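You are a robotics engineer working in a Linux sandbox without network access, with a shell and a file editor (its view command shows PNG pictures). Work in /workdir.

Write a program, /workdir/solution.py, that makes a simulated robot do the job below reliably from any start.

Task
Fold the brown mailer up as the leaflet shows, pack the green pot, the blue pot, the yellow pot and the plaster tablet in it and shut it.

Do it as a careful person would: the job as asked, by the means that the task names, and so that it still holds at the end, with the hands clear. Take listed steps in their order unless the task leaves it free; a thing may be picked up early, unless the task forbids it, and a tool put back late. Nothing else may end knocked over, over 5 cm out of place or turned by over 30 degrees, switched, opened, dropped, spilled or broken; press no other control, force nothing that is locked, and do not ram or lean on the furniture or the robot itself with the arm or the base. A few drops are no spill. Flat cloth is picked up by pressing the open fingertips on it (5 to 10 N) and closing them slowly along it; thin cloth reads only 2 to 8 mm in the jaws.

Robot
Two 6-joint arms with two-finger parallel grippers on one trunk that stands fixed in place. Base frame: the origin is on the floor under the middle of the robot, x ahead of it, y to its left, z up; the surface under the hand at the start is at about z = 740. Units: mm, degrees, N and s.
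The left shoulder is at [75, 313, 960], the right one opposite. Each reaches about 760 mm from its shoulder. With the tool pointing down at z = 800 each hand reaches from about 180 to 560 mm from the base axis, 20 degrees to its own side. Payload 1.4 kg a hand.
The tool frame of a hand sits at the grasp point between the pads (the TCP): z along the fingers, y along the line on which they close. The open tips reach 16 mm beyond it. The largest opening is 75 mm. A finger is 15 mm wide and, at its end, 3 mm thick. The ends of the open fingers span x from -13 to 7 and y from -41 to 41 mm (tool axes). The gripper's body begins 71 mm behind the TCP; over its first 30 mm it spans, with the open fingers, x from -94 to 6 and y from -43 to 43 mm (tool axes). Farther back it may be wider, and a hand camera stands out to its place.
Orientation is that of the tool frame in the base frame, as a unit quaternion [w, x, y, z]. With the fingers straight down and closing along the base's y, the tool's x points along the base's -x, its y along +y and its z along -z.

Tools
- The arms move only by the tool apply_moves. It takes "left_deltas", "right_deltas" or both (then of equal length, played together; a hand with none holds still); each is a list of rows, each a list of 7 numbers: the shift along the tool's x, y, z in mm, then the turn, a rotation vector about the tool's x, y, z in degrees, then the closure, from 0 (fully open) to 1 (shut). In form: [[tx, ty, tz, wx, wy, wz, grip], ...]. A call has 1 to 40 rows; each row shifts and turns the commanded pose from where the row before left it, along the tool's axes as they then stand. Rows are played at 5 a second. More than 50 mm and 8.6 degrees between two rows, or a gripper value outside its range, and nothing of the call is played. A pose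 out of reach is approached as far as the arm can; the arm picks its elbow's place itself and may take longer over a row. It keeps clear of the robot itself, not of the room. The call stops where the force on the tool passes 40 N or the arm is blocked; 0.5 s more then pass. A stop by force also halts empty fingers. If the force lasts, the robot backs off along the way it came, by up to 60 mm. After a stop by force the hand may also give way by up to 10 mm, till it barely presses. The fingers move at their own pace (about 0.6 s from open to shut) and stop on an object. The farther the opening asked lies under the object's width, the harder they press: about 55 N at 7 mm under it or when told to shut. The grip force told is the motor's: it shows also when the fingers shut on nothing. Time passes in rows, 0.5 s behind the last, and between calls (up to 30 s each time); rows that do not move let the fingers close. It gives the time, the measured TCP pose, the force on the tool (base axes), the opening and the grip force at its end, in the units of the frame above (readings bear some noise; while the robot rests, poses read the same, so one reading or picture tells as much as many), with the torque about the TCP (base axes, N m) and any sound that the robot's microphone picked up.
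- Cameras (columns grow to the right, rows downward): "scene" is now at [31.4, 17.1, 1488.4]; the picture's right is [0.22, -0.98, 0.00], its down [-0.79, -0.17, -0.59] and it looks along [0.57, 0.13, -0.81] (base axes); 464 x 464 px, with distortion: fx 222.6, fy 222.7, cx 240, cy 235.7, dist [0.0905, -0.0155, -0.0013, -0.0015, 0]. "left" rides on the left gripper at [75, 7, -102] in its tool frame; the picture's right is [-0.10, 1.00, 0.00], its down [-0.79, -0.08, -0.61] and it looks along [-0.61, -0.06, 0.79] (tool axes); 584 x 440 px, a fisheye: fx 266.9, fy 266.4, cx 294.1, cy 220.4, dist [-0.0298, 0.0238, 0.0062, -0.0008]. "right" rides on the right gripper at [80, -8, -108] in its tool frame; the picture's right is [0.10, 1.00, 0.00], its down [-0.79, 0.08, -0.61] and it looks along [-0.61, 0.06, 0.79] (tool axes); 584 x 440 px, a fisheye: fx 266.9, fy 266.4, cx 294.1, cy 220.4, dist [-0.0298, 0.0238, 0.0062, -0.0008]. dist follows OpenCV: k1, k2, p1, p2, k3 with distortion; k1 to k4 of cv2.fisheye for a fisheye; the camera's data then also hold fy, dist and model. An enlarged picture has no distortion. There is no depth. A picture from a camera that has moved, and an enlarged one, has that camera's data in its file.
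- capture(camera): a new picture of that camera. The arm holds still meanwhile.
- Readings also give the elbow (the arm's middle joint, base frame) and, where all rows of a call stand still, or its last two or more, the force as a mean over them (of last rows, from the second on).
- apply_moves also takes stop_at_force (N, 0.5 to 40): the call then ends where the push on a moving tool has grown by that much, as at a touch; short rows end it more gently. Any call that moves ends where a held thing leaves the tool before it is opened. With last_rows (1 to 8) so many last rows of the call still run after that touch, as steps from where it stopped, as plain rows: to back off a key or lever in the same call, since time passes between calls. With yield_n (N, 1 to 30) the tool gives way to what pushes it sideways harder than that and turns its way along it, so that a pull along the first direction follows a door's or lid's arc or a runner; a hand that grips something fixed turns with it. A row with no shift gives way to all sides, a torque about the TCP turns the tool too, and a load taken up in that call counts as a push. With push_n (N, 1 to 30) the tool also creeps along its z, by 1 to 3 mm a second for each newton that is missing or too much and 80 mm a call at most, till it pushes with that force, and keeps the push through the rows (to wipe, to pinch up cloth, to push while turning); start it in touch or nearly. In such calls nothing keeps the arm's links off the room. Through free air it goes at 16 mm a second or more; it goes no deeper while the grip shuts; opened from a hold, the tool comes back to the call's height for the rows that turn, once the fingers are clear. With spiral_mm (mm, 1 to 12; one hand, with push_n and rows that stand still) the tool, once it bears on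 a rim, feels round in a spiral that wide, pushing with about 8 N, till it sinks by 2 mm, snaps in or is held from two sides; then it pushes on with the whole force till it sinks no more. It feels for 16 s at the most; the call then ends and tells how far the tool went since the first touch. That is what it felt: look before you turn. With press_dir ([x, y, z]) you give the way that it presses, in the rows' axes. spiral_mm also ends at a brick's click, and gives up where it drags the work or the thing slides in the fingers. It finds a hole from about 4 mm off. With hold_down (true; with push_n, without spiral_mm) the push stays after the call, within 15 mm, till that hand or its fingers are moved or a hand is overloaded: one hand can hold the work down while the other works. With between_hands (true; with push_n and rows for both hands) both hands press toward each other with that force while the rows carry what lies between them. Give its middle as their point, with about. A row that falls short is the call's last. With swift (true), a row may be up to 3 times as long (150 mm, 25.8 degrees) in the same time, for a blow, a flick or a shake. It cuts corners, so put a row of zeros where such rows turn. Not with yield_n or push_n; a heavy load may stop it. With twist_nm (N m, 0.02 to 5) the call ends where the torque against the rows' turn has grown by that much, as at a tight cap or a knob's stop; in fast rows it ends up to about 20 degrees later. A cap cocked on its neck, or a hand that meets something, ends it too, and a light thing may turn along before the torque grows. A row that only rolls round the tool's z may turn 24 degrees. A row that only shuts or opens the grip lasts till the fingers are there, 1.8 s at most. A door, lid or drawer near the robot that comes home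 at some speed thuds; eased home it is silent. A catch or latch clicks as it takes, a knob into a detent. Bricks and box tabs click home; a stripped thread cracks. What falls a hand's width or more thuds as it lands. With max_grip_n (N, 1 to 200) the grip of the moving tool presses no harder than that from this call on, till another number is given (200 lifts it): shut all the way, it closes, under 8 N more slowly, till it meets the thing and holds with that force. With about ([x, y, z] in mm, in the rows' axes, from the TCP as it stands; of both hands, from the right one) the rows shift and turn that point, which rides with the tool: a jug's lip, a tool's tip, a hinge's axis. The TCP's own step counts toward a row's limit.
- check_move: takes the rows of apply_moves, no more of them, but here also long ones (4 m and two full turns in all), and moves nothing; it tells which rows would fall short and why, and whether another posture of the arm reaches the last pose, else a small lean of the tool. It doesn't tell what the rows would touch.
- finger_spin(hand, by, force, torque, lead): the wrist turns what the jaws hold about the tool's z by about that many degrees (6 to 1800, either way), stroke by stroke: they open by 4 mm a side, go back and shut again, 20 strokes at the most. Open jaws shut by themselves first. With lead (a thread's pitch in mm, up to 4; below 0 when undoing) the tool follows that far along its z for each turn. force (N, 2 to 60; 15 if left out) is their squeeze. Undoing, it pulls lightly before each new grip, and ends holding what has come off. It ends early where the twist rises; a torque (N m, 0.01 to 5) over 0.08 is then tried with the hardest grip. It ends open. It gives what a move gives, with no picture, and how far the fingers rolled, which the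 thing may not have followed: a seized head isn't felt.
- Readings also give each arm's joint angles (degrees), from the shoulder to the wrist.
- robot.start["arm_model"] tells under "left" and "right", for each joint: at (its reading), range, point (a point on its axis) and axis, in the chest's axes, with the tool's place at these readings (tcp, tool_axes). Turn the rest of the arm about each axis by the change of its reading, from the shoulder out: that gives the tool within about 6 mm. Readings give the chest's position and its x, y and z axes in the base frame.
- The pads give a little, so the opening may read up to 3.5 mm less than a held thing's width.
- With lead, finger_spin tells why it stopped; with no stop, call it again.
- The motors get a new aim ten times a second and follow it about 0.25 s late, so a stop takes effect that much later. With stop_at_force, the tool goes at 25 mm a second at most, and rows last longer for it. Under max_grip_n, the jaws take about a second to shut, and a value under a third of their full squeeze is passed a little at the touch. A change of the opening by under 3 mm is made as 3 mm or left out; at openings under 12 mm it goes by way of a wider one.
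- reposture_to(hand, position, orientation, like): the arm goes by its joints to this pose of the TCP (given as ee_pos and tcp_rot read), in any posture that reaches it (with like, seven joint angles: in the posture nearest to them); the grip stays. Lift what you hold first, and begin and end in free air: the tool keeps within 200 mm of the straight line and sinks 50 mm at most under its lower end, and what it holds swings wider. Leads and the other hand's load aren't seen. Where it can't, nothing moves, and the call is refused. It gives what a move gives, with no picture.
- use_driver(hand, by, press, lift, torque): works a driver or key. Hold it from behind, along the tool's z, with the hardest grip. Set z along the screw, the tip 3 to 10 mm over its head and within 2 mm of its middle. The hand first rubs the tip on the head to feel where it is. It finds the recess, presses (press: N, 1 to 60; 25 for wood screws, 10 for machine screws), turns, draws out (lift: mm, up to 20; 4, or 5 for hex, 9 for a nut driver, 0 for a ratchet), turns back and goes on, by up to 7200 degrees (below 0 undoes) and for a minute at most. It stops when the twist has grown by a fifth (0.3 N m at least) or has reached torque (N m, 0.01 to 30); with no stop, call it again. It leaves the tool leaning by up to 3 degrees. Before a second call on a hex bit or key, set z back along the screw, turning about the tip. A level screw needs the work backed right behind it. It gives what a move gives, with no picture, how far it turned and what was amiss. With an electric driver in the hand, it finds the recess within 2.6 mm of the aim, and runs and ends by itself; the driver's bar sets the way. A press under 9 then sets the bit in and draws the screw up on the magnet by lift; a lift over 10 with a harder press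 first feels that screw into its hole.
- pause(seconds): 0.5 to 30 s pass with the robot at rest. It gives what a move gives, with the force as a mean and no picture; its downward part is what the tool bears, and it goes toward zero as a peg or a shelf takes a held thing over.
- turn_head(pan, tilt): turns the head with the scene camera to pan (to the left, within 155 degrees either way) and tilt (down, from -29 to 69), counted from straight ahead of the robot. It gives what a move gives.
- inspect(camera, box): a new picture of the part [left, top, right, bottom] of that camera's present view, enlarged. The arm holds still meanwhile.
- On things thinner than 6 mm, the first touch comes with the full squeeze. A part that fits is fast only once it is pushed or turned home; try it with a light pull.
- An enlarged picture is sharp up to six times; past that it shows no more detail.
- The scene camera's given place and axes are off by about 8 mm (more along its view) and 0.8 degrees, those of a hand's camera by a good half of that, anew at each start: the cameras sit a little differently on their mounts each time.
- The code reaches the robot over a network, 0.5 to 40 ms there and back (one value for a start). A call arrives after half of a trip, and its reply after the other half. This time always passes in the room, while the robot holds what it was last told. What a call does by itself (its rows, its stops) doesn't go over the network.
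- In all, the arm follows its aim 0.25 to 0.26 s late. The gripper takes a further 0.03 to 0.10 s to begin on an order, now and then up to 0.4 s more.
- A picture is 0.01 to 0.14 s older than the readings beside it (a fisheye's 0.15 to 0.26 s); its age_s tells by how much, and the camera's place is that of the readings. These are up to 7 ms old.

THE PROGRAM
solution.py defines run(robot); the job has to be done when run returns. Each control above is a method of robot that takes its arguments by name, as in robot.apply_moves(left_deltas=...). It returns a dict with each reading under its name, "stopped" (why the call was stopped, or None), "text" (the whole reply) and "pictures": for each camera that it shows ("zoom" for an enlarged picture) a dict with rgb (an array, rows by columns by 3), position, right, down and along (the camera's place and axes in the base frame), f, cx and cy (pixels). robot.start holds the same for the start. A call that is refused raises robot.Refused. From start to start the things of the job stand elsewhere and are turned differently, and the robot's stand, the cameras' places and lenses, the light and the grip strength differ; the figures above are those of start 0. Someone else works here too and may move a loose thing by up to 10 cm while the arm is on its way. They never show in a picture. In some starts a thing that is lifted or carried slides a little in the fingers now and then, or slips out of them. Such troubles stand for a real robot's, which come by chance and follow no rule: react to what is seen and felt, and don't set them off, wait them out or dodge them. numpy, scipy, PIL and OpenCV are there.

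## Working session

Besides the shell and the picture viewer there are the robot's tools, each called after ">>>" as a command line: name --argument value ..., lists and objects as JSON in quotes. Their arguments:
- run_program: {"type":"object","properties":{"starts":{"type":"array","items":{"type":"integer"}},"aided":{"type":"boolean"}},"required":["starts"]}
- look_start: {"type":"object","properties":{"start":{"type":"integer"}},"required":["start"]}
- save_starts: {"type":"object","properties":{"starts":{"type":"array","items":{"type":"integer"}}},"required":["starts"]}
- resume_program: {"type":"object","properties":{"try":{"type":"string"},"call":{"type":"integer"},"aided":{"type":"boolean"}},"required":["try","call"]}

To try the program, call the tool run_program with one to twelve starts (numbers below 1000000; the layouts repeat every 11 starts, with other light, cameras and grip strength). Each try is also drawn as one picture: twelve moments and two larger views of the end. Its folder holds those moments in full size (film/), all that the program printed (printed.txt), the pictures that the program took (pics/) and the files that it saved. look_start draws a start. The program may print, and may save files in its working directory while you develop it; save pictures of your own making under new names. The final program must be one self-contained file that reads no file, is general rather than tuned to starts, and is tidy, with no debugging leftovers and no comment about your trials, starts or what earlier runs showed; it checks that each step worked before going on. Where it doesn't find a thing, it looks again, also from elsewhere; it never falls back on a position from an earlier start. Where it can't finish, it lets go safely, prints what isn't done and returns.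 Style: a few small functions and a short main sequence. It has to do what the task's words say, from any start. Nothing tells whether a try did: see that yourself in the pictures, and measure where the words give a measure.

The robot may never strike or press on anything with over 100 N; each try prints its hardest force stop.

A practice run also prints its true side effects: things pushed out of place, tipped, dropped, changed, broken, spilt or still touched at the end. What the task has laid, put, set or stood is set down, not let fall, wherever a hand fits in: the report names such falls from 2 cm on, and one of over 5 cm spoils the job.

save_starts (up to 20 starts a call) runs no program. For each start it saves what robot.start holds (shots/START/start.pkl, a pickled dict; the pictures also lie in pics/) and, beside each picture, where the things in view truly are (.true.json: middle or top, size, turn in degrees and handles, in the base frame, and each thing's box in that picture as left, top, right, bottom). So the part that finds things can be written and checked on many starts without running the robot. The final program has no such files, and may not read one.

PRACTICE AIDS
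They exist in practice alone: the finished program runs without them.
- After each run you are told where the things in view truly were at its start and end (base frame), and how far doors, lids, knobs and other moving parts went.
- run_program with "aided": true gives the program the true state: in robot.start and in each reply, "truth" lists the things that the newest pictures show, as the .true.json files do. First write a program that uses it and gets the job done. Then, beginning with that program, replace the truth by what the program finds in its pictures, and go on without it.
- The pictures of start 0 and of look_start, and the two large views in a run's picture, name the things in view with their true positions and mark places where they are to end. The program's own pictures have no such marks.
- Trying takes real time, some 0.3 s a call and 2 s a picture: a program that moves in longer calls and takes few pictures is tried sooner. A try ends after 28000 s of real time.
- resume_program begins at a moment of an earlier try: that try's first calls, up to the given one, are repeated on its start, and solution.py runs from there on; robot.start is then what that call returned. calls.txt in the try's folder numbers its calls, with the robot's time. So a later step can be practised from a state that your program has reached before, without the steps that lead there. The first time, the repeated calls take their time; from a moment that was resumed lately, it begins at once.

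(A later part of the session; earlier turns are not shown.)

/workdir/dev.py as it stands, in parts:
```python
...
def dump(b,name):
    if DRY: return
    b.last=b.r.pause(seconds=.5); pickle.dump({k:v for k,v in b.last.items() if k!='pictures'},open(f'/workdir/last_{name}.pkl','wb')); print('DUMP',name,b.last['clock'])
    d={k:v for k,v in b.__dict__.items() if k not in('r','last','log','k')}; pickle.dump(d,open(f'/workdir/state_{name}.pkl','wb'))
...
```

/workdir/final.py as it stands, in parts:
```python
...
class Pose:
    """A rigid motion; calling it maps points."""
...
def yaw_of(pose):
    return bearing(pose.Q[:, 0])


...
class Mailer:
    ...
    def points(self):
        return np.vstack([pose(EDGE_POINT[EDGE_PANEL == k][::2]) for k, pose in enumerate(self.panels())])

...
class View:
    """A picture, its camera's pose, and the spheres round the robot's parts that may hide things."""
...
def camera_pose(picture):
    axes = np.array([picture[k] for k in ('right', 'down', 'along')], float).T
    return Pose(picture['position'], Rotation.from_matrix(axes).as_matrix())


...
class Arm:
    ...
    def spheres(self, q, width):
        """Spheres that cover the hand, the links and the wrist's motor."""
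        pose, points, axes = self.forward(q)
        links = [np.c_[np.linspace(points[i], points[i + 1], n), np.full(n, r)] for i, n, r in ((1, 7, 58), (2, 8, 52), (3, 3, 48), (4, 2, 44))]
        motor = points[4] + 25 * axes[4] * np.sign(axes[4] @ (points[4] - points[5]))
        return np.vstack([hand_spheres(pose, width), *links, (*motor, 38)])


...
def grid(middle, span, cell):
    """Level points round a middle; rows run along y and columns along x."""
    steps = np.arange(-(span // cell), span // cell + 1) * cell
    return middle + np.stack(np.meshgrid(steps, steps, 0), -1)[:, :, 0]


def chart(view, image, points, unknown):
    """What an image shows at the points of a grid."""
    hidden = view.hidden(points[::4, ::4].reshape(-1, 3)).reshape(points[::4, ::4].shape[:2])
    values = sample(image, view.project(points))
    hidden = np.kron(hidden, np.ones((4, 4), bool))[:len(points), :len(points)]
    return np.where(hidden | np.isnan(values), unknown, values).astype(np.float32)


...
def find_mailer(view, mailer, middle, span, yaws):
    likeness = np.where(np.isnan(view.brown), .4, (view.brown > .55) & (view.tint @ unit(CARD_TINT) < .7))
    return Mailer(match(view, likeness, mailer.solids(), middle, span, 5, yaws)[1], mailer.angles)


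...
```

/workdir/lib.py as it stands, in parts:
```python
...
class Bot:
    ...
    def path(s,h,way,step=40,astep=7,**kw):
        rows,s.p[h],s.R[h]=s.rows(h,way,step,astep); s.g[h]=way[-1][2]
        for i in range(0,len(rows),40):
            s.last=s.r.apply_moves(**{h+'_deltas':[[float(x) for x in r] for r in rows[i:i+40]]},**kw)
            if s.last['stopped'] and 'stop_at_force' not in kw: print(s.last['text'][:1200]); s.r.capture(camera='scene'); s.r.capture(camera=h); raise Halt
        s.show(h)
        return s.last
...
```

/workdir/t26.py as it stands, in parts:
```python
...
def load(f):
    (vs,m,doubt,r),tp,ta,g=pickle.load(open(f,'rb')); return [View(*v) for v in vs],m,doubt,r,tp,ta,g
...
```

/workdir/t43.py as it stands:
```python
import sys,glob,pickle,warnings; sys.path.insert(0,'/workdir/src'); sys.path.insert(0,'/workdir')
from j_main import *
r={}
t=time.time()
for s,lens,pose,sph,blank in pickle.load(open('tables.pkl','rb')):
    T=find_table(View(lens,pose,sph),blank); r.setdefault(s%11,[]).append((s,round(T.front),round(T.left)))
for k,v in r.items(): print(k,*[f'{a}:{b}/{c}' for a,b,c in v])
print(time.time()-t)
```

View /workdir/m.png

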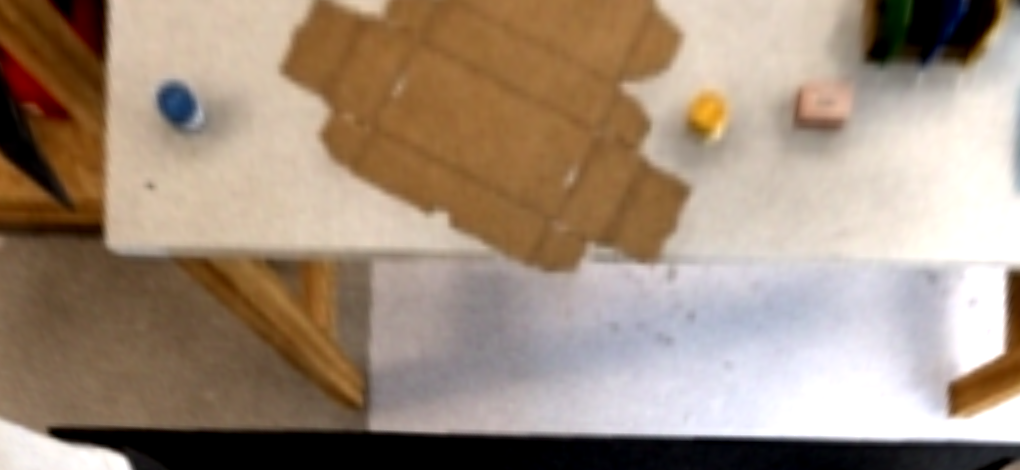

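>>> save_starts --starts '[1100,1101,1102,1103,1104,1105,1106,1107,1108,1109,1110,1112,1114,1115,1116,1118,1119,1120,1126,1127]'

```text
shots/1100: start.pkl, pics/000_scene.true.json, pics/000_right.true.json, pics/000_left.true.json
shots/1101: start.pkl, pics/000_scene.true.json, pics/000_right.true.json, pics/000_left.true.json
shots/1102: start.pkl, pics/000_scene.true.json, pics/000_right.true.json, pics/000_left.true.json
shots/1103: start.pkl, pics/000_scene.true.json, pics/000_right.true.json, pics/000_left.true.json
shots/1104: start.pkl, pics/000_scene.true.json, pics/000_right.true.json, pics/000_left.true.json
shots/1105: start.pkl, pics/000_scene.true.json, pics/000_right.true.json, pics/000_left.true.json
shots/1106: start.pkl, pics/000_scene.true.json, pics/000_right.true.json, pics/000_left.true.json
shots/1107: start.pkl, pics/000_scene.true.json, pics/000_right.true.json, pics/000_left.true.json
shots/1108: start.pkl, pics/000_scene.true.json, pics/000_right.true.json, pics/000_left.true.json
shots/1109: start.pkl, pics/000_scene.true.json, pics/000_right.true.json, pics/000_left.true.json
shots/1110: start.pkl, pics/000_scene.true.json, pics/000_right.true.json, pics/000_left.true.json
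shots/1112: start.pkl, pics/000_scene.true.json, pics/000_right.true.json, pics/000_left.true.json
shots/1114: start.pkl, pics/000_scene.true.json, pics/000_right.true.json, pics/000_left.true.json
shots/1115: start.pkl, pics/000_scene.true.json, pics/000_right.true.json, pics/000_left.true.json
shots/1116: start.pkl, pics/000_scene.true.json, pics/000_right.true.json, pics/000_left.true.json
shots/1118: start.pkl, pics/000_scene.true.json, pics/000_right.true.json, pics/000_left.true.json
shots/1119: start.pkl, pics/000_scene.true.json, pics/000_right.true.json, pics/000_left.true.json
shots/1120: start.pkl, pics/000_scene.true.json, pics/000_right.true.json, pics/000_left.true.json
shots/1126: start.pkl, pics/000_scene.true.json, pics/000_right.true.json, pics/000_left.true.json
shots/1127: start.pkl, pics/000_scene.true.json, pics/000_right.true.json, pics/000_left.true.json
```

```bash
cd /workdir; cat > t49.py <<'E'
import sys,glob,pickle,json,os; sys.path.insert(0,'/workdir/src'); sys.path.insert(0,'/workdir')
from j_main import *
from PIL import Image
data=pickle.load(open('tables.pkl','rb')); blank={d[0]%11:d[4] for d in data}; sph={d[0]%11:d[3] for d in data}; have={d[0] for d in data}
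for s in range(77,88):
    if s in have: continue
    f=sorted(glob.glob(f'runs/094_start{s}/pics/03*_scene.json')+glob.glob(f'runs/094_start{s}/pics/04*_scene.json'))[1]
    c=json.load(open(f)); c['rgb']=np.array(Image.open(f[:-4]+'png').convert('RGB'))
    data.append((s,c,camera_pose(c),sph[s%11],blank[s%11]))
for d in glob.glob('shots/1[0-9][0-9][0-9]'):
    s=int(d[6:])
    if s in have: continue
    st=pickle.load(open(d+'/start.pkl','rb')); c=st['pictures']['scene']
    arms=[Arm(st,h) for h in(L,R)]; S=np.vstack([a.spheres(vec(st[h+'_joint angles'])[JOINTS],75) for a,h in zip(arms,(L,R))])
    data.append((s,c,camera_pose(c),S,blank[s%11]))
data.sort(key=lambda d:(d[0]%11,d[0])); pickle.dump(data,open('tables.pkl','wb')); print(len(data))
E
python3 t49.py; python3 t43.py
cat > t42.py <<'E'
import sys,glob,pickle,warnings; sys.path.insert(0,'/workdir/src'); sys.path.insert(0,'/workdir')
from j_main import *
warnings.simplefilter('ignore')
FR=[266,318,269,315,370,325,223,311,219,215,267]
def prof(d,q,w,n=6,least=4):
    rows,columns=np.indices(d.shape[:2]); falls=[]
    for skew in np.linspace(-.07,.07,15):
        e=d[rows,np.clip(columns+np.int32(np.round(skew*(rows-len(d)/2))),0,d.shape[1]-1)]
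        e=e[:len(e)//n*n].reshape(-1,n,*e.shape[1:]).mean(1)
        e=np.sort(np.nan_to_num(np.abs(e)@w,nan=-9),0); count=(e>-9).sum(0)
        falls.append(e[-1-np.int32(count*q),columns[0]]*(count>least))
    return np.max(falls,0)
res={}
for s,lens,pose,sph,blank in pickle.load(open('tables.pkl','rb')):
    view=View(lens,pose,sph); points = grid(vec(450, 0, TABLE), 550, 2.5); xs,ys=points[0,:,0],points[:,0,1]
    light, a, b = (chart(view, m, points, np.nan) for m in (view.light, *np.moveaxis(view.tint, -1, 0).copy()))
    plain=np.hypot(a,b)<.11; f=FR[s%11]; im=np.dstack([light,a+b]); inner=cv2.erode(np.uint8(plain),np.ones((3,3)))>0
    for name,pl,gap,q,w,lo,hi in [('a',plain,4,.6,(1,1),-250,250),('b',plain,4,.6,(1,2),-250,250),('c',inner,4,.6,(1,1),-250,250),('d',inner,4,.6,(1,2),-250,250),('e',inner,4,.5,(1,1),-250,250),('f',inner,4,.6,(1,1),-300,330),('g',inner,4,.5,(1,1),-300,330),('h',inner,4,.6,(1,2),-300,330),('i',inner,5,.6,(1,1.5),-300,330),('j',inner,4,.7,(1,1.5),-300,330),('k',inner,4,.6,(1,1.5),-200,400)]:
        across=(ys>lo)&(ys<hi); top=np.where(pl[...,None],im,np.nan)[across][:,::-1]; I=im[across][:,::-1]
        p=prof(top[:,:-gap]-I[:,gap:],q,vec(*w)); x=xs[::-1][gap//2:gap//2+len(p)]
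        e=p[abs(x-f)<14].max(); t=p[(x>f+28)&(x<f+150)].max(); o=p[(x<f-20)&(x>215)].max(initial=0)
        res.setdefault(name,[]).append((s,100*e,100*t,e/t,o/e))
for k,v in res.items():
    v=np.array(v); i=np.argsort(v[:,1])[:4]; j=np.argsort(-v[:,2])[:4]; r=np.argsort(v[:,3])[:3]
    print(k,'edge',[(int(a),round(b)) for a,b in v[i,:2]],'top',[(int(a),round(b)) for a,b in v[j][:,[0,2]]],'ratio',[(int(a),round(float(b),1)) for a,b in v[r][:,[0,3]]],'floor %.1f'%v[:,4].max())
E
python3 t42.py
```

```text
102
0 0:268/410 11:268/418 22:270/412 33:268/415 44:268/410 55:265/405 66:268/408 77:278/420 1100:280/425
1 1:320/458 12:320/458 23:320/460 34:320/458 45:320/458 56:320/458 67:320/458 78:318/450 1101:325/542 1112:328/365
2 2:270/398 13:270/395 24:270/398 35:270/400 57:270/395 68:270/395 79:288/432 1102:272/420
3 3:318/408 14:318/412 25:318/408 36:315/408 47:318/410 58:318/410 69:318/408 80:338/410 1103:330/405 1114:308/412
4 4:370/455 15:370/455 26:372/450 37:372/452 59:370/455 70:370/452 81:185/458 1104:390/542 1115:375/295 1126:368/325
5 5:328/332 16:330/330 27:330/330 38:330/332 60:330/330 71:328/330 82:312/372 1105:318/358 1116:332/370 1127:325/348
6 6:222/355 17:225/358 28:222/358 39:222/362 61:225/360 72:222/362 83:220/362 1106:222/348
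7 7:310/325 18:310/315 29:310/320 40:310/315 51:310/320 62:312/322 73:310/318 84:322/328 1107:318/312 1118:322/322
8 8:218/420 19:222/425 30:220/425 41:220/418 63:220/425 74:220/420 85:218/428 1108:215/390 1119:202/408
9 9:218/478 20:215/482 31:218/480 42:215/475 53:218/480 64:218/478 75:218/478 86:215/465 1109:222/455 1120:235/445
10 10:268/315 21:268/308 32:268/315 43:268/312 65:268/305 76:268/312 87:270/328 1110:280/315
9.162437677383423
a edge [(81, 10), (1105, 12), (40, 13), (67, 13)] top [(1104, 21), (82, 14), (1119, 14), (80, 12)] ratio [(1119, 1.0), (1104, 1.2), (80, 1.4)] floor 0.8
b edge [(81, 10), (1119, 15), (58, 17), (1105, 18)] top [(1104, 22), (1119, 14), (82, 14), (80, 14)] ratio [(1119, 1.1), (1104, 1.2), (80, 1.4)] floor 0.8
c edge [(81, 7), (1105, 9), (40, 13), (67, 13)] top [(1104, 24), (80, 17), (82, 13), (21, 8)] ratio [(80, 1.0), (1104, 1.0), (81, 1.3)] floor 0.8
d edge [(81, 10), (1105, 11), (1119, 15), (58, 17)] top [(1104, 25), (80, 19), (82, 14), (21, 9)] ratio [(1104, 1.0), (80, 1.1), (81, 1.6)] floor 0.8
e edge [(81, 11), (1105, 12), (40, 13), (67, 14)] top [(1104, 24), (80, 19), (82, 14), (1119, 14)] ratio [(80, 1.0), (1104, 1.1), (81, 1.8)] floor 0.8
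f edge [(81, 9), (1105, 11), (67, 13), (1119, 14)] top [(1115, 36), (1104, 18), (80, 10), (1126, 8)] ratio [(1115, 1.2), (1104, 1.3), (80, 1.7)] floor 0.7
g edge [(81, 12), (67, 14), (83, 16), (1105, 16)] top [(1115, 43), (1104, 26), (80, 13), (27, 12)] ratio [(1104, 0.9), (1115, 1.1), (80, 1.3)] floor 1.0
h edge [(81, 12), (1119, 15), (1105, 16), (67, 18)] top [(1115, 44), (1104, 24), (80, 13), (16, 9)] ratio [(1115, 1.0), (1104, 1.0), (80, 1.6)] floor 0.8
i edge [(81, 13), (1105, 15), (67, 18), (38, 19)] top [(1115, 48), (1104, 25), (80, 16), (1107, 15)] ratio [(1104, 1.0), (1115, 1.0), (80, 1.2)] floor 1.0
j edge [(81, 8), (1105, 9), (1119, 12), (67, 14)] top [(1115, 31), (80, 8), (86, 7), (5, 5)] ratio [(1115, 1.3), (80, 2.3), (81, 2.3)] floor 0.7
k edge [(1105, 14), (40, 14), (67, 15), (81, 16)] top [(38, 13), (1104, 11), (34, 10), (12, 9)] ratio [(38, 1.7), (1104, 2.1), (23, 2.4)] floor 0.7
```

```bash
cd /workdir; cat > t50.py <<'E'
import sys,pickle; sys.path.insert(0,'/workdir/src')
from j_main import *
data=pickle.load(open('tables.pkl','rb')); out=[]
for s,lens,pose,sph,blank in data:
    if s>76:
        m=find_mailer(View(lens,pose,sph),blank,blank.pose.p,60,yaw_of(blank.pose)+np.arange(-3,4,1.)); pose=Pose(blank.pose(MIDDLE)-m.pose(MIDDLE))@pose
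    out.append((s,lens,pose,sph,blank))
pickle.dump(out,open('tables.pkl','wb'))
E
python3 t50.py
cat > t42.py <<'E'
import sys,glob,pickle,warnings; sys.path.insert(0,'/workdir/src'); sys.path.insert(0,'/workdir')
from j_main import *
warnings.simplefilter('ignore')
FR=[266,318,269,315,370,325,223,311,219,215,267]
def prof(d,clip,w,n=6,least=4):
    rows,columns=np.indices(d.shape[:2]); falls=[]
    for skew in np.linspace(-.07,.07,15):
        e=d[rows,np.clip(columns+np.int32(np.round(skew*(rows-len(d)/2))),0,d.shape[1]-1)]
        e=e[:len(e)//n*n].reshape(-1,n,*e.shape[1:]).mean(1)
        e=np.minimum(np.abs(e)@w,clip)
        falls.append(np.nansum(e,0)/(np.isfinite(e).sum(0)+least))
    return np.max(falls,0)
res={}
for s,lens,pose,sph,blank in pickle.load(open('tables.pkl','rb')):
    view=View(lens,pose,sph); points = grid(vec(450, 0, TABLE), 550, 2.5); xs,ys=points[0,:,0],points[:,0,1]
    light, a, b = (chart(view, m, points, np.nan) for m in (view.light, *np.moveaxis(view.tint, -1, 0).copy()))
    plain=(np.hypot(a,b)<.11)&(light>-.45); f=FR[s%11]; im=np.dstack([light,a+b])
    card=np.zeros(plain.shape,np.uint8)
    for o in OUTLINES: cv2.fillPoly(card,[np.int32((blank.pose(o)-points[0,0])[:,:2]/2.5)],1)
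    card=cv2.dilate(card,np.ones((9,9)))>0; im[card]=np.nan
    for name,gap,clip,w,lo,hi in [('a',4,.2,(1,1),-250,250),('b',4,.2,(1,1),-250,400),('c',4,.3,(1,1),-250,400),('d',4,.15,(1,1),-250,400),('e',6,.2,(1,1),-250,400),('f',4,.2,(1,2),-250,400),('g',4,.2,(1,1),-250,300),('h',4,.3,(1,1),-200,350),('i',3,.2,(1,1),-250,350)]:
        across=(ys>lo)&(ys<hi); top=np.where(plain[...,None],im,np.nan)[across][:,::-1]; I=im[across][:,::-1]
        p=prof(top[:,:-gap]-I[:,gap:],clip,vec(*w)); x=xs[::-1][gap//2:gap//2+len(p)]
        e=p[abs(x-f)<14].max(); t=p[(x>f+28)&(x<f+150)].max(); o=p[(x<f-20)&(x>215)].max(initial=0)
        res.setdefault(name,[]).append((s,100*e,100*t,e/t,o/e))
for k,v in res.items():
    v=np.array(v); i=np.argsort(v[:,1])[:4]; j=np.argsort(-v[:,2])[:4]; r=np.argsort(v[:,3])[:3]
    print(k,'edge',[(int(a),round(b)) for a,b in v[i,:2]],'top',[(int(a),round(b)) for a,b in v[j][:,[0,2]]],'ratio',[(int(a),round(float(b),1)) for a,b in v[r][:,[0,3]]],'floor %.1f'%v[:,4].max())
E
python3 t42.py
```

```text
a edge [(1107, 7), (40, 9), (81, 9), (51, 11)] top [(60, 10), (27, 9), (38, 9), (16, 9)] ratio [(81, 1.5), (38, 1.6), (16, 1.8)] floor 1.0
b edge [(1107, 10), (29, 11), (40, 12), (7, 12)] top [(16, 11), (27, 11), (38, 10), (71, 10)] ratio [(38, 1.5), (16, 1.6), (27, 1.7)] floor 0.9
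c edge [(29, 13), (1107, 13), (40, 15), (67, 16)] top [(27, 15), (16, 14), (38, 13), (71, 13)] ratio [(16, 1.5), (38, 1.5), (27, 1.5)] floor 0.9
d edge [(1107, 7), (7, 9), (29, 10), (40, 10)] top [(16, 8), (38, 8), (27, 8), (71, 8)] ratio [(38, 1.6), (16, 1.6), (27, 1.7)] floor 1.0
e edge [(1107, 10), (7, 12), (81, 13), (40, 13)] top [(27, 12), (16, 12), (38, 12), (71, 11)] ratio [(38, 1.4), (16, 1.5), (27, 1.5)] floor 1.0
f edge [(1107, 10), (29, 13), (7, 13), (1105, 13)] top [(16, 11), (27, 11), (38, 11), (71, 10)] ratio [(38, 1.6), (16, 1.6), (27, 1.7)] floor 0.9
g edge [(81, 11), (40, 11), (1107, 11), (1105, 12)] top [(27, 11), (60, 10), (38, 10), (16, 10)] ratio [(38, 1.5), (16, 1.6), (71, 1.6)] floor 1.0
h edge [(67, 14), (29, 15), (1107, 16), (51, 16)] top [(27, 15), (16, 14), (71, 13), (60, 13)] ratio [(27, 1.5), (16, 1.6), (38, 1.7)] floor 0.8
i edge [(40, 10), (81, 11), (67, 11), (1105, 11)] top [(27, 10), (16, 10), (38, 10), (5, 9)] ratio [(38, 1.4), (16, 1.6), (27, 1.6)] floor 0.8
```

```bash
cd /workdir; python3 - <<'E'
s=open('t42.py').read()
s=s.replace("e=p[abs(x-f)<14].max(); t=p[(x>f+28)&(x<f+150)].max(); o=p[(x<f-20)&(x>215)].max(initial=0)\n        res.setdefault(name,[]).append((s,100*e,100*t,e/t,o/e))",
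"ok=(x>207)&(x<f+170); i=np.argmax(p*ok); res.setdefault(name,[]).append((s,x[i]-f,p[ok&(x>x[i]+40)].max(initial=0)/p[i],p[ok&(x<x[i]-40)].max(initial=0)/p[i]))")
s=s[:s.index('for k,v in res.items')]+'''for k,v in res.items():
    v=np.array(v); i=np.argsort(-abs(v[:,1]))[:5]; j=np.argsort(-v[:,2])[:3]; r=np.argsort(-v[:,3])[:3]
    print(k,'err',[(int(a),round(b)) for a,b in v[i,:2]],'top',[(int(a),round(float(b),2)) for a,b in v[j][:,[0,2]]],'floor',[(int(a),round(float(b),2)) for a,b in v[r][:,[0,3]]])
'''
open('t42.py','w').write(s)
E
python3 t42.py
```

```text
a err [(1107, -86), (59, -22), (84, -11), (67, -8), (1109, -8)] top [(1107, 0.96), (81, 0.81), (1109, 0.57)] floor [(1105, 0.81), (1127, 0.75), (21, 0.7)]
b err [(16, -118), (5, -118), (84, -8), (1106, -8), (60, 8)] top [(5, 0.99), (16, 0.99), (81, 0.67)] floor [(38, 0.99), (60, 0.97), (1105, 0.92)]
c err [(16, -118), (38, -118), (5, -118), (71, 10), (84, -8)] top [(38, 0.99), (5, 0.92), (16, 0.89)] floor [(1105, 0.94), (71, 0.88), (60, 0.85)]
d err [(60, -118), (1115, -12), (1106, -8), (47, 8), (5, 8)] top [(60, 0.98), (81, 0.69), (10, 0.62)] floor [(5, 0.99), (38, 0.96), (16, 0.95)]
e err [(60, -118), (38, -118), (71, -118), (5, -118), (84, -8)] top [(5, 0.99), (71, 0.98), (60, 0.96)] floor [(27, 0.99), (16, 0.97), (1105, 0.94)]
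f err [(60, -118), (19, -9), (1106, -8), (67, -8), (27, 8)] top [(60, 0.99), (81, 0.69), (10, 0.57)] floor [(5, 0.98), (16, 0.97), (38, 0.9)]
g err [(84, -11), (67, -8), (59, -8), (1105, -8), (1109, -8)] top [(81, 0.68), (1109, 0.56), (1119, 0.51)] floor [(1105, 0.84), (1127, 0.75), (23, 0.7)]
h err [(5, -118), (84, -14), (1107, -11), (16, 10), (71, 10)] top [(5, 0.99), (1119, 0.47), (67, 0.45)] floor [(16, 0.98), (1105, 0.92), (38, 0.82)]
i err [(84, -8), (60, 8), (27, 8), (16, 8), (1109, -8)] top [(1119, 0.49), (1109, 0.48), (81, 0.47)] floor [(1105, 0.92), (16, 0.88), (5, 0.8)]
```

```bash
cd /workdir && ls src && wc -l src/*.py && cat src/e_find.py
```

```text
__pycache__
a_geom.py
b_card.py
c_see.py
d_arm.py
e_find.py
f_move.py
g_lay.py
h_fold.py
i_shut.py
j_main.py
   85 src/a_geom.py
  162 src/b_card.py
  159 src/c_see.py
   99 src/d_arm.py
   96 src/e_find.py
  260 src/f_move.py
  291 src/g_lay.py
  322 src/h_fold.py
  253 src/i_shut.py
   88 src/j_main.py
 1815 total
from d_arm import *

# ---------------------------------------------------------------- finding things

POT = np.array([heading(a) * 18 + z * Z for a in range(0, 360, 20) for z in (19, 28)])
TABLET = 'plaster tablet'
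BLOCK = np.array([(a * 24, b * 16, z) for a in (-1, 1) for b in (-1, 1) for z in (0, 20)], float)
Kind = namedtuple('Kind', 'tint hue_range solid yaws width grip')
THINGS = {'green pot': Kind((-.2, .32), 22, POT, [0], 36, 23),
          'blue pot': Kind((-.31, -.33), 22, POT, [0], 36, 23),
          'yellow pot': Kind((.19, .7), 10, POT, [0], 36, 23),
          TABLET: Kind((.15, .07), 19, BLOCK, range(0, 180, 5), 48, 20)}


def grid(middle, span, cell):
    """Level points round a middle; rows run along y and columns along x."""
    steps = np.arange(-(span // cell), span // cell + 1) * cell
    return middle + np.stack(np.meshgrid(steps, steps, 0), -1)[:, :, 0]


def chart(view, image, points, unknown):
    """What an image shows at the points of a grid."""
    hidden = view.hidden(points[::4, ::4].reshape(-1, 3)).reshape(points[::4, ::4].shape[:2])
    values = sample(image, view.project(points))
    hidden = np.kron(hidden, np.ones((4, 4), bool))[:len(points), :len(points)]
    return np.where(hidden | np.isnan(values), unknown, values).astype(np.float32)


def match(view, likeness, solids, middle, span, cell, yaws):
    """The place and turn on the table, within a span of a middle, at which solids best cover the likeness; and how well."""
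    top, eye, best = max(s[:, 2].max() for s in solids) * .8, view.pose.p, (-1, None)
    middle = vec(*middle[:2], TABLE + top)
    shadows = [[on_table(*middle[:2], yaw)(s) - eye for s in solids] for yaw in yaws]
    shadows = [[(eye + s * (middle[2] - eye[2]) / s[:, 2:] - middle)[:, :2] / cell for s in each] for each in shadows]
    ring = int(np.ceil(max(7, 2.5 * cell) / cell))
    half = int(max(np.abs(s).max() for each in shadows for s in each)) + ring + 1
    points = grid(middle, span + half * cell, cell)
    seen = chart(view, likeness.astype(np.float32), points, .4)
    for yaw, each in zip(yaws, shadows):
        shape = np.zeros((2 * half + 1,) * 2, np.uint8)
        for s in each:
            cv2.fillConvexPoly(shape, cv2.convexHull(np.int32((s + half) * 16)), 1, shift=4)
        rim = cv2.dilate(shape, cv2.getStructuringElement(cv2.MORPH_ELLIPSE, (2 * ring + 1,) * 2)) - shape
        scores = cv2.matchTemplate(seen, np.float32(shape / shape.sum() - rim / rim.sum()), cv2.TM_CCORR)
        _, score, _, (i, j) = cv2.minMaxLoc(scores)
        if score > best[0]:
            best = score, on_table(*points[j + half, i + half, :2], yaw)
    return best


def find_thing(view, name, middle, span, shade=0):
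    """How well a pot or the tablet matches near a place, and its pose there."""
    kind, light = THINGS[name], view.light + shade
    ratio = view.tint.astype(np.float32).view(np.complex64)[..., 0] / complex(*kind.tint)
    likeness = (np.abs(np.angle(ratio, deg=True)) < kind.hue_range) & (np.abs(ratio) > .5) & (np.abs(ratio) < 2.6) & (light > -1.3)
    likeness = likeness * np.clip((light + 1.5) / .8, 0, 1)
    pose = match(view, likeness, [kind.solid], middle, span, 2.5, kind.yaws[::3])[1]
    return match(view, likeness, [kind.solid], pose.p, 9, .75, kind.yaws)


def find_mailer(view, mailer, middle, span, yaws):
    likeness = np.where(np.isnan(view.brown), .4, (view.brown > .55) & (view.tint @ unit(CARD_TINT) < .7))
    return Mailer(match(view, likeness, mailer.solids(), middle, span, 5, yaws)[1], mailer.angles)


Table = namedtuple('Table', 'front left points room')


def first_edge(change, places):
    """Going outwards, the first place at which it gets darker or bluer all along a line, which may run a little askew."""
    step = np.nan_to_num(change[..., 0] + np.maximum(0, change[..., 1]), nan=-9)
    (rows, columns), falls = np.indices(step.shape), []
    for skew in np.linspace(-.07, .07, 15):
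        lines = np.sort(step[rows, np.clip(columns + np.int32(np.round(skew * (rows - len(step) / 2))), 0, columns.max())], 0)
        count = (lines > -9).sum(0)
        falls.append(np.r_[lines[-1 - np.int32(count * .6), columns[0]] * (count > 25), 0])
    first = np.argmax(np.r_[np.max(falls, 0)[:-1] > .09, True])
    peak = max((fall[first:first + 12] for fall in falls), key=max)
    return places[min(first + 2 + np.argmax(peak >= .85 * peak.max()), len(places) - 1)]


def find_table(view, blank):
    """The table's front and left edge, and for points on it the distance to the nearest thing or edge."""
    points = grid(vec(450, 0, TABLE), 550, 2.5)
    panels = blank.pose([outline.mean(0) for outline in OUTLINES])
    xs, ys, x, y = points[0, :, 0], points[:, 0, 1], panels[:, 0].min() + 40, panels[:, 1].max() - 40
    light, a, b = (chart(view, m, points, np.nan) for m in (view.light, *np.moveaxis(view.tint, -1, 0).copy()))
    plain, colour = np.hypot(a, b) < .11, np.dstack([light, a + b])
    top = np.where(plain[..., None], colour, np.nan)
    across, nearer = np.abs(ys) < 250, np.flatnonzero((xs < x) & (xs > 170))[::-1]
    front = first_edge(top[across][:, nearer[:-4]] - colour[across][:, nearer[4:]], xs[nearer])
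    along, farther = (xs > front + 15) & (xs < front + 350), np.flatnonzero(ys > y)
    left = first_edge((top[farther[:-4]] - colour[farther[4:]])[:, along].swapaxes(0, 1), ys[farther]) - 5
    free = cv2.blur(np.float32(plain & (light > -.8)), (3, 3)) > .5
    free &= (xs > front) & (xs < front + 350) & (ys < left)[:, None]
    return Table(front, left, points, cv2.distanceTransform(np.uint8(free), cv2.DIST_L2, 5) * 2.5)
```

```bash
cd /workdir && cat src/i_shut.py && cat t42.py && cat t43.py
```

```text
from h_fold import *

# ---------------------------------------------------------------- packing and shutting

BERTHS = dict(zip(THINGS, ((50, 55), (9, 19), (-27, -15), (-61, -48))))      # where along the tray each is lowered, and slid to


def straighten(rig):
    """Slides the tray back to its place."""
    rig.look()
    work, hand = work_places(rig)[2], rig.hands[L if rig.mailer.pose.p[1] > -100 else R]
    off = rig.mailer.pose.minus(work)
    if np.abs(off[:2]).max() > 15 or abs(off[5]) > 4:
        hold_front(rig, hand, 30, 55)
        hand.insist(*(rig.holder.at(0, 87, 2, between(rig.mailer.pose, work, t)) for t in (.3, .6, .85, 1, 1)))
        rig.mailer, rig.holder.frame = Mailer(work, rig.mailer.angles), work
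        release(rig, 87)
        rig.look()


def in_tray(rig, name):
    middle = rig.mailer.pose.p
    score, thing = find_thing(rig.from_head(grid(middle, 130, 130).reshape(-1, 3)), name, middle, 110, shade=1)
    return score > .4 and (np.abs(rig.mailer.pose.inv()(thing.p)[:2]) < (90, 45)).all()


def put_in(rig, name):
    """Brings a thing round the lid's wing and lowers it into the tray, with the wrist leaning away from the lid.

    It passes over the wall with room to spare, as it may have slid down between the fingers."""
    hand, held = pick(rig, name, search(rig, [name])[name])
    side, (above, berth), way = SIGN[hand.h], BERTHS[name], rig.load.way
    start, yaw = rig.mailer.pose.inv()(way[0][0]), yaw_of(rig.mailer.pose) - side * 92

    def at(u, v, z):
        foot = rig.mailer.pose((u, v, z))
        aim = carrying(hand, held, foot, yaw)
        return aim._replace(pose=aim.pose.moved(np.r_[NONE, 8 * rig.mailer.pose.Q[:, 0]], foot))

    stops = [(rig.mailer.pose((side * 240, start[1], 0)), way[0][1]), (rig.mailer.pose((side * 235, -35, 0)), yaw)]
    for stop in stops if abs(start[0]) < 235 and start[1] > -10 else stops[1:]:
        carry(hand, held, *stop)
        way.append(stop)
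    hand.go(at(side * 190, -25, 84), at(above, -6, 84), step=25)
    rig.look(hand)
    require(hand.width() > 20, f'the {name} slipped out')
    beyond = hand.insist(at(above, 3, 70)) * (1, 1, 0)
    hand.go(*(shifted(at(above, 3, z), beyond) for z in (40, 22, 14)), step=9)
    beyond = hand.insist(at(berth, 3, 13), beyond=beyond, step=6) * (1, 1, 0)
    hand.go(*(shifted(at(berth, 3, z), beyond) for z in (12, 7, 2)), step=9)
    rig.load = None
    hand.let_go(hand.width() + 9, 0, vec(0, -6, 75))
    hand.go(shifted(hand.aim, rig.mailer.pose.Q @ (side * 200 - berth, -40, 20)), step=30, leeway=50)


def pack(rig, name):
    straighten(rig)
    if not in_tray(rig, name):
        put_in(rig, name)
        require(in_tray(rig, name), f'the {name} is not in the tray')


def flap_aim(hand, u, angle, width, back=0, press=0, hinge=(50, 147)):
    """Jaws on the tuck flap, which leans forward by an angle."""
    Q = wall_tool(90 - angle, 30)
    return hand.at(vec(u, *hinge) + 17 * slope(90 - angle) - back * Q[:, 2], Q, width, -press * Z)


def hold_lid(rig, hand, u):
    """Pinches the flap and stands the lid upright."""
    def at(width, back):
        angles = rig.mailer.angles
        angle = angles['back'] + angles['lid'] + angles['flap'] - 90
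        Q = wall_tool(90 - np.clip(angle, back / 4, 70), 30)
        return hand.at(rig.mailer.place('lid', u, 194.4) + 17 * slope(90 - angle) - back * wall_tool(90 - angle, 30)[:, 2], Q, width)

    rig.look()
    hand.travel(at(42, 70))
    rig.look(hand)
    hand.go(at(42, 65), at(42, 40), *(at(w, 0) for w in (42, 26, 15, 7, 0, 0)), step=20)
    require(1 < hand.width() < 5, 'the lid is not in the hand')
    flap = min(50, rig.mailer.angles['flap']) * (rig.mailer.angles['flap'] > 20)
    hand.go(flap_aim(hand, u, flap, 0), flap_aim(hand, u, flap, 0, press=6), step=8)
    rig.look(expect={'lid': 90 - rig.mailer.angles['back'], 'flap': flap})


def wing_aim(hand, u, v, width=45, force=NONE, z=98):
    """The place is that of the front finger."""
    return hand.at((u, v, z), end_tool(33, 8), width, vec(*force, 0)[:3], finger=-Y)


def pinch_wing(rig, hand):
    """A finger sweeps the wing round from behind, and the jaws press it flat against the lid."""
    hand.travel(wing_aim(hand, 195, 72, z=140))
    rig.look(hand)
    hand.go(wing_aim(hand, 155, 70, z=110), wing_aim(hand, 121, 67), step=20)
    hand.go(*(wing_aim(hand, u, v, 45, force) for u, v, *force in
              ((121, 40, 0, -2.5), (119, 27, -1, -2.5), (111, 19, -2.5, -1.5), (99, 17, -3, 0), (85, 20, -3, 1), (76, 26, -2, 2))), step=10)
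    beyond = hand.insist(wing_aim(hand, 74, 27, 36, (-2, 2))) @ rig.mailer.pose.Q[:, 0] * rig.mailer.pose.Q[:, 0]
    hand.go(*(shifted(wing_aim(hand, 74, v, w, (0, 0, -press)), beyond) for v, w, press in ((29, 26, 0), (34, 17, 0), (39, 8, 0), (39, 8, 4))), step=10)
    rig.mailer.angles[hand.h + ' wing'] = 165


def leave_wing(rig, hand):
    hand.go(*(wing_aim(hand, *stop) for stop in ((75, 35, 18), (77, 29, 30), (83, 21, 40), (108, 17))),
            wing_aim(hand, 143, 17, z=118), wing_aim(hand, 215, 10, z=150), step=20)
    rig.mailer.angles[hand.h + ' wing'] = 98


def fold_wing(rig, h):
    """Leaflet 6: one wing."""
    name, holder = h + ' wing', rig.hands[OTHER[h]]
    straighten(rig)
    hold_lid(rig, holder, 35)
    pinch_wing(rig, rig.hands[h])
    rig.wait(3)
    leave_wing(rig, rig.hands[h])
    holder.let_go(30, 60, vec(90, 0, 35))
    require(rig.look(doubt={name: (0, 130)})[name] > 83, f'the {name} does not stay in')


def lid_aim(hand, lid, flap, pitch, spare=2, press=0, r=33):
    """One finger is behind the lid and one on the flap, which they hold folded; pitch is the hand's, forward."""
    edge = vec(35, 48.5, 52.7) + 94 * slope(90 - lid)
    p, behind = edge + r * slope(90 - lid - flap) - 2.5 * slope(-lid - flap), slope(180 - lid)
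    width = (edge + 1.5 * behind - p) @ behind / (slope(180 - pitch) @ behind) + spare
    return hand.at(p, wall_tool(90 - pitch, 28), width, press * slope(-min(90, lid + flap)), finger=-Y)


def crease_flap(rig, hand):
    """Leaflet 6: bends the flap forward as far as the wrist goes, and lets go of it."""
    hand.go(*(flap_aim(hand, 45, a, 0, press=5, hinge=(50 + a / 25, 147)) for a in np.linspace(rig.mailer.angles['flap'], 74, 8)))
    rig.wait(3)
    hand.go(*(flap_aim(hand, 45, *stop) for stop in ((63, 0), (52, 0), (42, 0), (42, 22), (42, 22), (42, 22, 50), (42, 22, 80))), step=25)


def press_flap(rig, hand):
    """Presses the creased flap down level, with the other finger behind the lid. Gives how far beyond its aim the hand has to go."""
    hand.travel(shifted(lid_aim(hand, 0, 10, 0, 36), rig.mailer.pose.Q @ (25, 0, 40)))
    angles = rig.look(hand, {'flap': 50}, {'flap': (0, 80)})
    require(angles['flap'] > 25, 'the flap does not stay bent')
    lid = np.clip(angles['back'] + angles['lid'] - 89, 0, 10)
    hand.go(lid_aim(hand, lid, 10, 0, 36), lid_aim(hand, lid, 30, 0, 24), step=11)
    aims = [lid_aim(hand, max(lid + 1, flap / 16), flap, 0, spare, press, 35) for flap, spare, press in
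            ((50, 16, 1.5), (66, 10, 4), (80, 7, 5), (90, 4, 5), (96, 3, 5))]
    beyond = hand.insist(*aims) * Z
    hand.go(shifted(aims[-1], beyond + 4 * rig.mailer.pose.Q[:, 1]), step=6)
    return beyond


def soften_flap(rig, hand):
    """Folds the flap well beyond a right angle and lets it spring back: a stiff one cannot be set to an angle."""
    press_flap(rig, hand)
    for _ in range(12):
        if hand.tip()[2] > 122:
            hand.go(shifted(hand.aim, -4 * Z), step=5)
    rig.wait(2)
    hand.let_go(70, 0, 70 * Z)


def fold_flap(rig, hand):
    """Takes the flap between the fingers. With a smaller angle their press tips the lid forward, with a larger one the wing is trapped."""
    beyond = press_flap(rig, hand)
    for _ in range(10):
        short = 109.5 - rig.look(hand, {'flap': 106}, {'flap': (35, 135)})['flap']
        if abs(short) < 3.6:
            return beyond
        require(-9 < short < 30, 'the flap is not held as it should be')
        hand.go(shifted(hand.aim, np.clip(.6 * short, -6, 2.5) * (.5 * rig.mailer.pose.Q[:, 1] - Z)), step=5)
    raise Trouble('the flap does not follow the finger')


def lower_lid(rig, hand, beyond):
    """Leaflet 7: leads the flap in behind the front wall, then presses the lid home. The box may creep meanwhile."""
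    def felt():
        """The lid's angle as the rear finger tells it, and how far out that finger is."""
        _, v, z = rig.mailer.pose.inv()(hand.pose()(fingertip(hand.pose().Q, hand.width(), rig.mailer.pose.Q[:, 1]))) - (0, 48.5, 52.7)
        return np.degrees(np.arctan2(-v, z)), np.clip(np.hypot(v, z), 55, 72)

    def on_top(lid, press=0, pitch=0, width=70, r=68, rise=0):
        """The rear finger is on the outside of the lid."""
        p = vec(35, 48.5, 52.7 + rise) + r * slope(90 - lid) - 2 * slope(-lid)
        return hand.at(p, wall_tool(90 - pitch, 28), width, -press * Z, finger=Y)

    rig.lid_bent = True
    for stops in (((4, 116, 2), (10, 120, 8), (22, 120, 17), (35, 120, 26)), ((48, 120, 35), (56, 120, 41), (63, 120, 45), (69, 120, 47))):
        beyond = hand.insist(*(lid_aim(hand, *stop, press=4) for stop in stops), beyond=beyond)
        rig.look(hand, {'lid': stops[-1][0], 'flap': 115}, {'flap': (70, 135)})
        require(rig.mailer.pose.p[0] > rig.table.front + 28, 'the box slides')
    lid, r = felt()
    if lid < 64:
        hand.insist(*[on_top(69, 4, 47, hand.aim.width, r)] * 3, beyond=beyond)
        require(felt()[0] > 58, 'the lid does not come down')
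    hand.go(on_top(71, 4, 35, 37, (r + 68) / 2), on_top(74, 4, 20, 41), on_top(78, 4, 5, 50), step=10)
    hand.go(on_top(85, 5), on_top(92, 7), on_top(93, 10), step=6)
    rig.wait(5)
    hand.go(*(on_top(90, rise=rise) for rise in (0, 30, 100)))
    rig.mailer.angles.update({'lid': 91, 'flap': 90, 'left wing': 95, 'right wing': 95})


def reopen(rig):
    """Bends a lid that has not stayed shut upright again, by a finger under its flap, while the other hand holds the tray down."""
    left, right = rig.hands[L], rig.hands[R]

    def bear(u, z, press=0):
        return left.at((u, -2, z), wall_tool(90, 52), 66, -press * Z)

    def under(angle, u=74):
        _, v, z = vec(0, 48.5, 52.7) + 108 * slope(90 - angle)
        return side_aim(right, u, z, 50, 0, v=v)

    left.travel(bear(150, 105))
    rig.look(left, {'lid': 52, 'flap': 50})
    left.go(bear(110, 72), bear(98, 62), bear(97, 56), bear(97, 52, 16))
    right.travel(under(85, 160))
    right.go(under(85, 110), *map(under, range(85, -26, -10)), step=12, leeway=40)
    rig.wait(3)
    right.go(under(0), under(25), under(40), under(45, 160))
    left.let_go(66, 100)
    rig.lid_bent = rig.look(right, {'lid': 10, 'flap': 50}, {'lid': (-15, 60), 'flap': (10, 90)})['lid'] > 25
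    require(not rig.lid_bent, 'the lid does not open again')


def lid_is_shut(rig):
    """Seen from the side, no card may stand out over the box or in front of it."""
    hand = rig.hands[R]
    rig.hands[L].home()
    hand.travel(hand.at((190, -40, 130), wall_tool(90, 30), OPEN))
    rig.look(hand)
    view = rig.from_hand(hand)
    hand.home()
    lines = np.linspace((-92, -45, 66), (-92, 45, 66), 30), np.linspace((-60, -63, 14), (60, -63, 14), 30)
    return all((sample(view.brown, view.project(rig.mailer.pose(P))[None]) > .55).mean() < .15 for P in lines)


def shut(rig):
    """Leaflet 6 and 7: the left wing, the flap, and the lid."""
    left, right = rig.hands[L], rig.hands[R]
    if rig.lid_bent:
        if lid_is_shut(rig):
            return
        reopen(rig)
    if rig.tries:
        (straighten if rig.mailer.angles['right wing'] > 80 else partial(fold_wing, h=R))(rig)
    hold_lid(rig, right, 45)
    pinch_wing(rig, left)
    crease_flap(rig, right)
    soften_flap(rig, right)
    beyond = fold_flap(rig, right)
    leave_wing(rig, left)
    require(78 < rig.look(left, doubt={'left wing': (40, 160)})['left wing'] < 135, 'the left wing does not stand right')
    lower_lid(rig, right, beyond)
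    require(lid_is_shut(rig), 'the lid is not shut')
import sys,glob,pickle,warnings; sys.path.insert(0,'/workdir/src'); sys.path.insert(0,'/workdir')
from j_main import *
warnings.simplefilter('ignore')
FR=[266,318,269,315,370,325,223,311,219,215,267]
def prof(d,clip,w,n=6,least=4):
    rows,columns=np.indices(d.shape[:2]); falls=[]
    for skew in np.linspace(-.07,.07,15):
        e=d[rows,np.clip(columns+np.int32(np.round(skew*(rows-len(d)/2))),0,d.shape[1]-1)]
        e=e[:len(e)//n*n].reshape(-1,n,*e.shape[1:]).mean(1)
        e=np.minimum(np.abs(e)@w,clip)
        falls.append(np.nansum(e,0)/(np.isfinite(e).sum(0)+least))
    return np.max(falls,0)
res={}
for s,lens,pose,sph,blank in pickle.load(open('tables.pkl','rb')):
    view=View(lens,pose,sph); points = grid(vec(450, 0, TABLE), 550, 2.5); xs,ys=points[0,:,0],points[:,0,1]
    light, a, b = (chart(view, m, points, np.nan) for m in (view.light, *np.moveaxis(view.tint, -1, 0).copy()))
    plain=(np.hypot(a,b)<.11)&(light>-.45); f=FR[s%11]; im=np.dstack([light,a+b])
    card=np.zeros(plain.shape,np.uint8)
    for o in OUTLINES: cv2.fillPoly(card,[np.int32((blank.pose(o)-points[0,0])[:,:2]/2.5)],1)
    card=cv2.dilate(card,np.ones((9,9)))>0; im[card]=np.nan
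    for name,gap,clip,w,lo,hi in [('a',4,.2,(1,1),-250,250),('b',4,.2,(1,1),-250,400),('c',4,.3,(1,1),-250,400),('d',4,.15,(1,1),-250,400),('e',6,.2,(1,1),-250,400),('f',4,.2,(1,2),-250,400),('g',4,.2,(1,1),-250,300),('h',4,.3,(1,1),-200,350),('i',3,.2,(1,1),-250,350)]:
        across=(ys>lo)&(ys<hi); top=np.where(plain[...,None],im,np.nan)[across][:,::-1]; I=im[across][:,::-1]
        p=prof(top[:,:-gap]-I[:,gap:],clip,vec(*w)); x=xs[::-1][gap//2:gap//2+len(p)]
        ok=(x>207)&(x<f+170); i=np.argmax(p*ok); res.setdefault(name,[]).append((s,x[i]-f,p[ok&(x>x[i]+40)].max(initial=0)/p[i],p[ok&(x<x[i]-40)].max(initial=0)/p[i]))
for k,v in res.items():
    v=np.array(v); i=np.argsort(-abs(v[:,1]))[:5]; j=np.argsort(-v[:,2])[:3]; r=np.argsort(-v[:,3])[:3]
    print(k,'err',[(int(a),round(b)) for a,b in v[i,:2]],'top',[(int(a),round(float(b),2)) for a,b in v[j][:,[0,2]]],'floor',[(int(a),round(float(b),2)) for a,b in v[r][:,[0,3]]])
import sys,glob,pickle,warnings; sys.path.insert(0,'/workdir/src'); sys.path.insert(0,'/workdir')
from j_main import *
r={}
t=time.time()
for s,lens,pose,sph,blank in pickle.load(open('tables.pkl','rb')):
    T=find_table(View(lens,pose,sph),blank); r.setdefault(s%11,[]).append((s,round(T.front),round(T.left)))
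for k,v in r.items(): print(k,*[f'{a}:{b}/{c}' for a,b,c in v])
print(time.time()-t)
```

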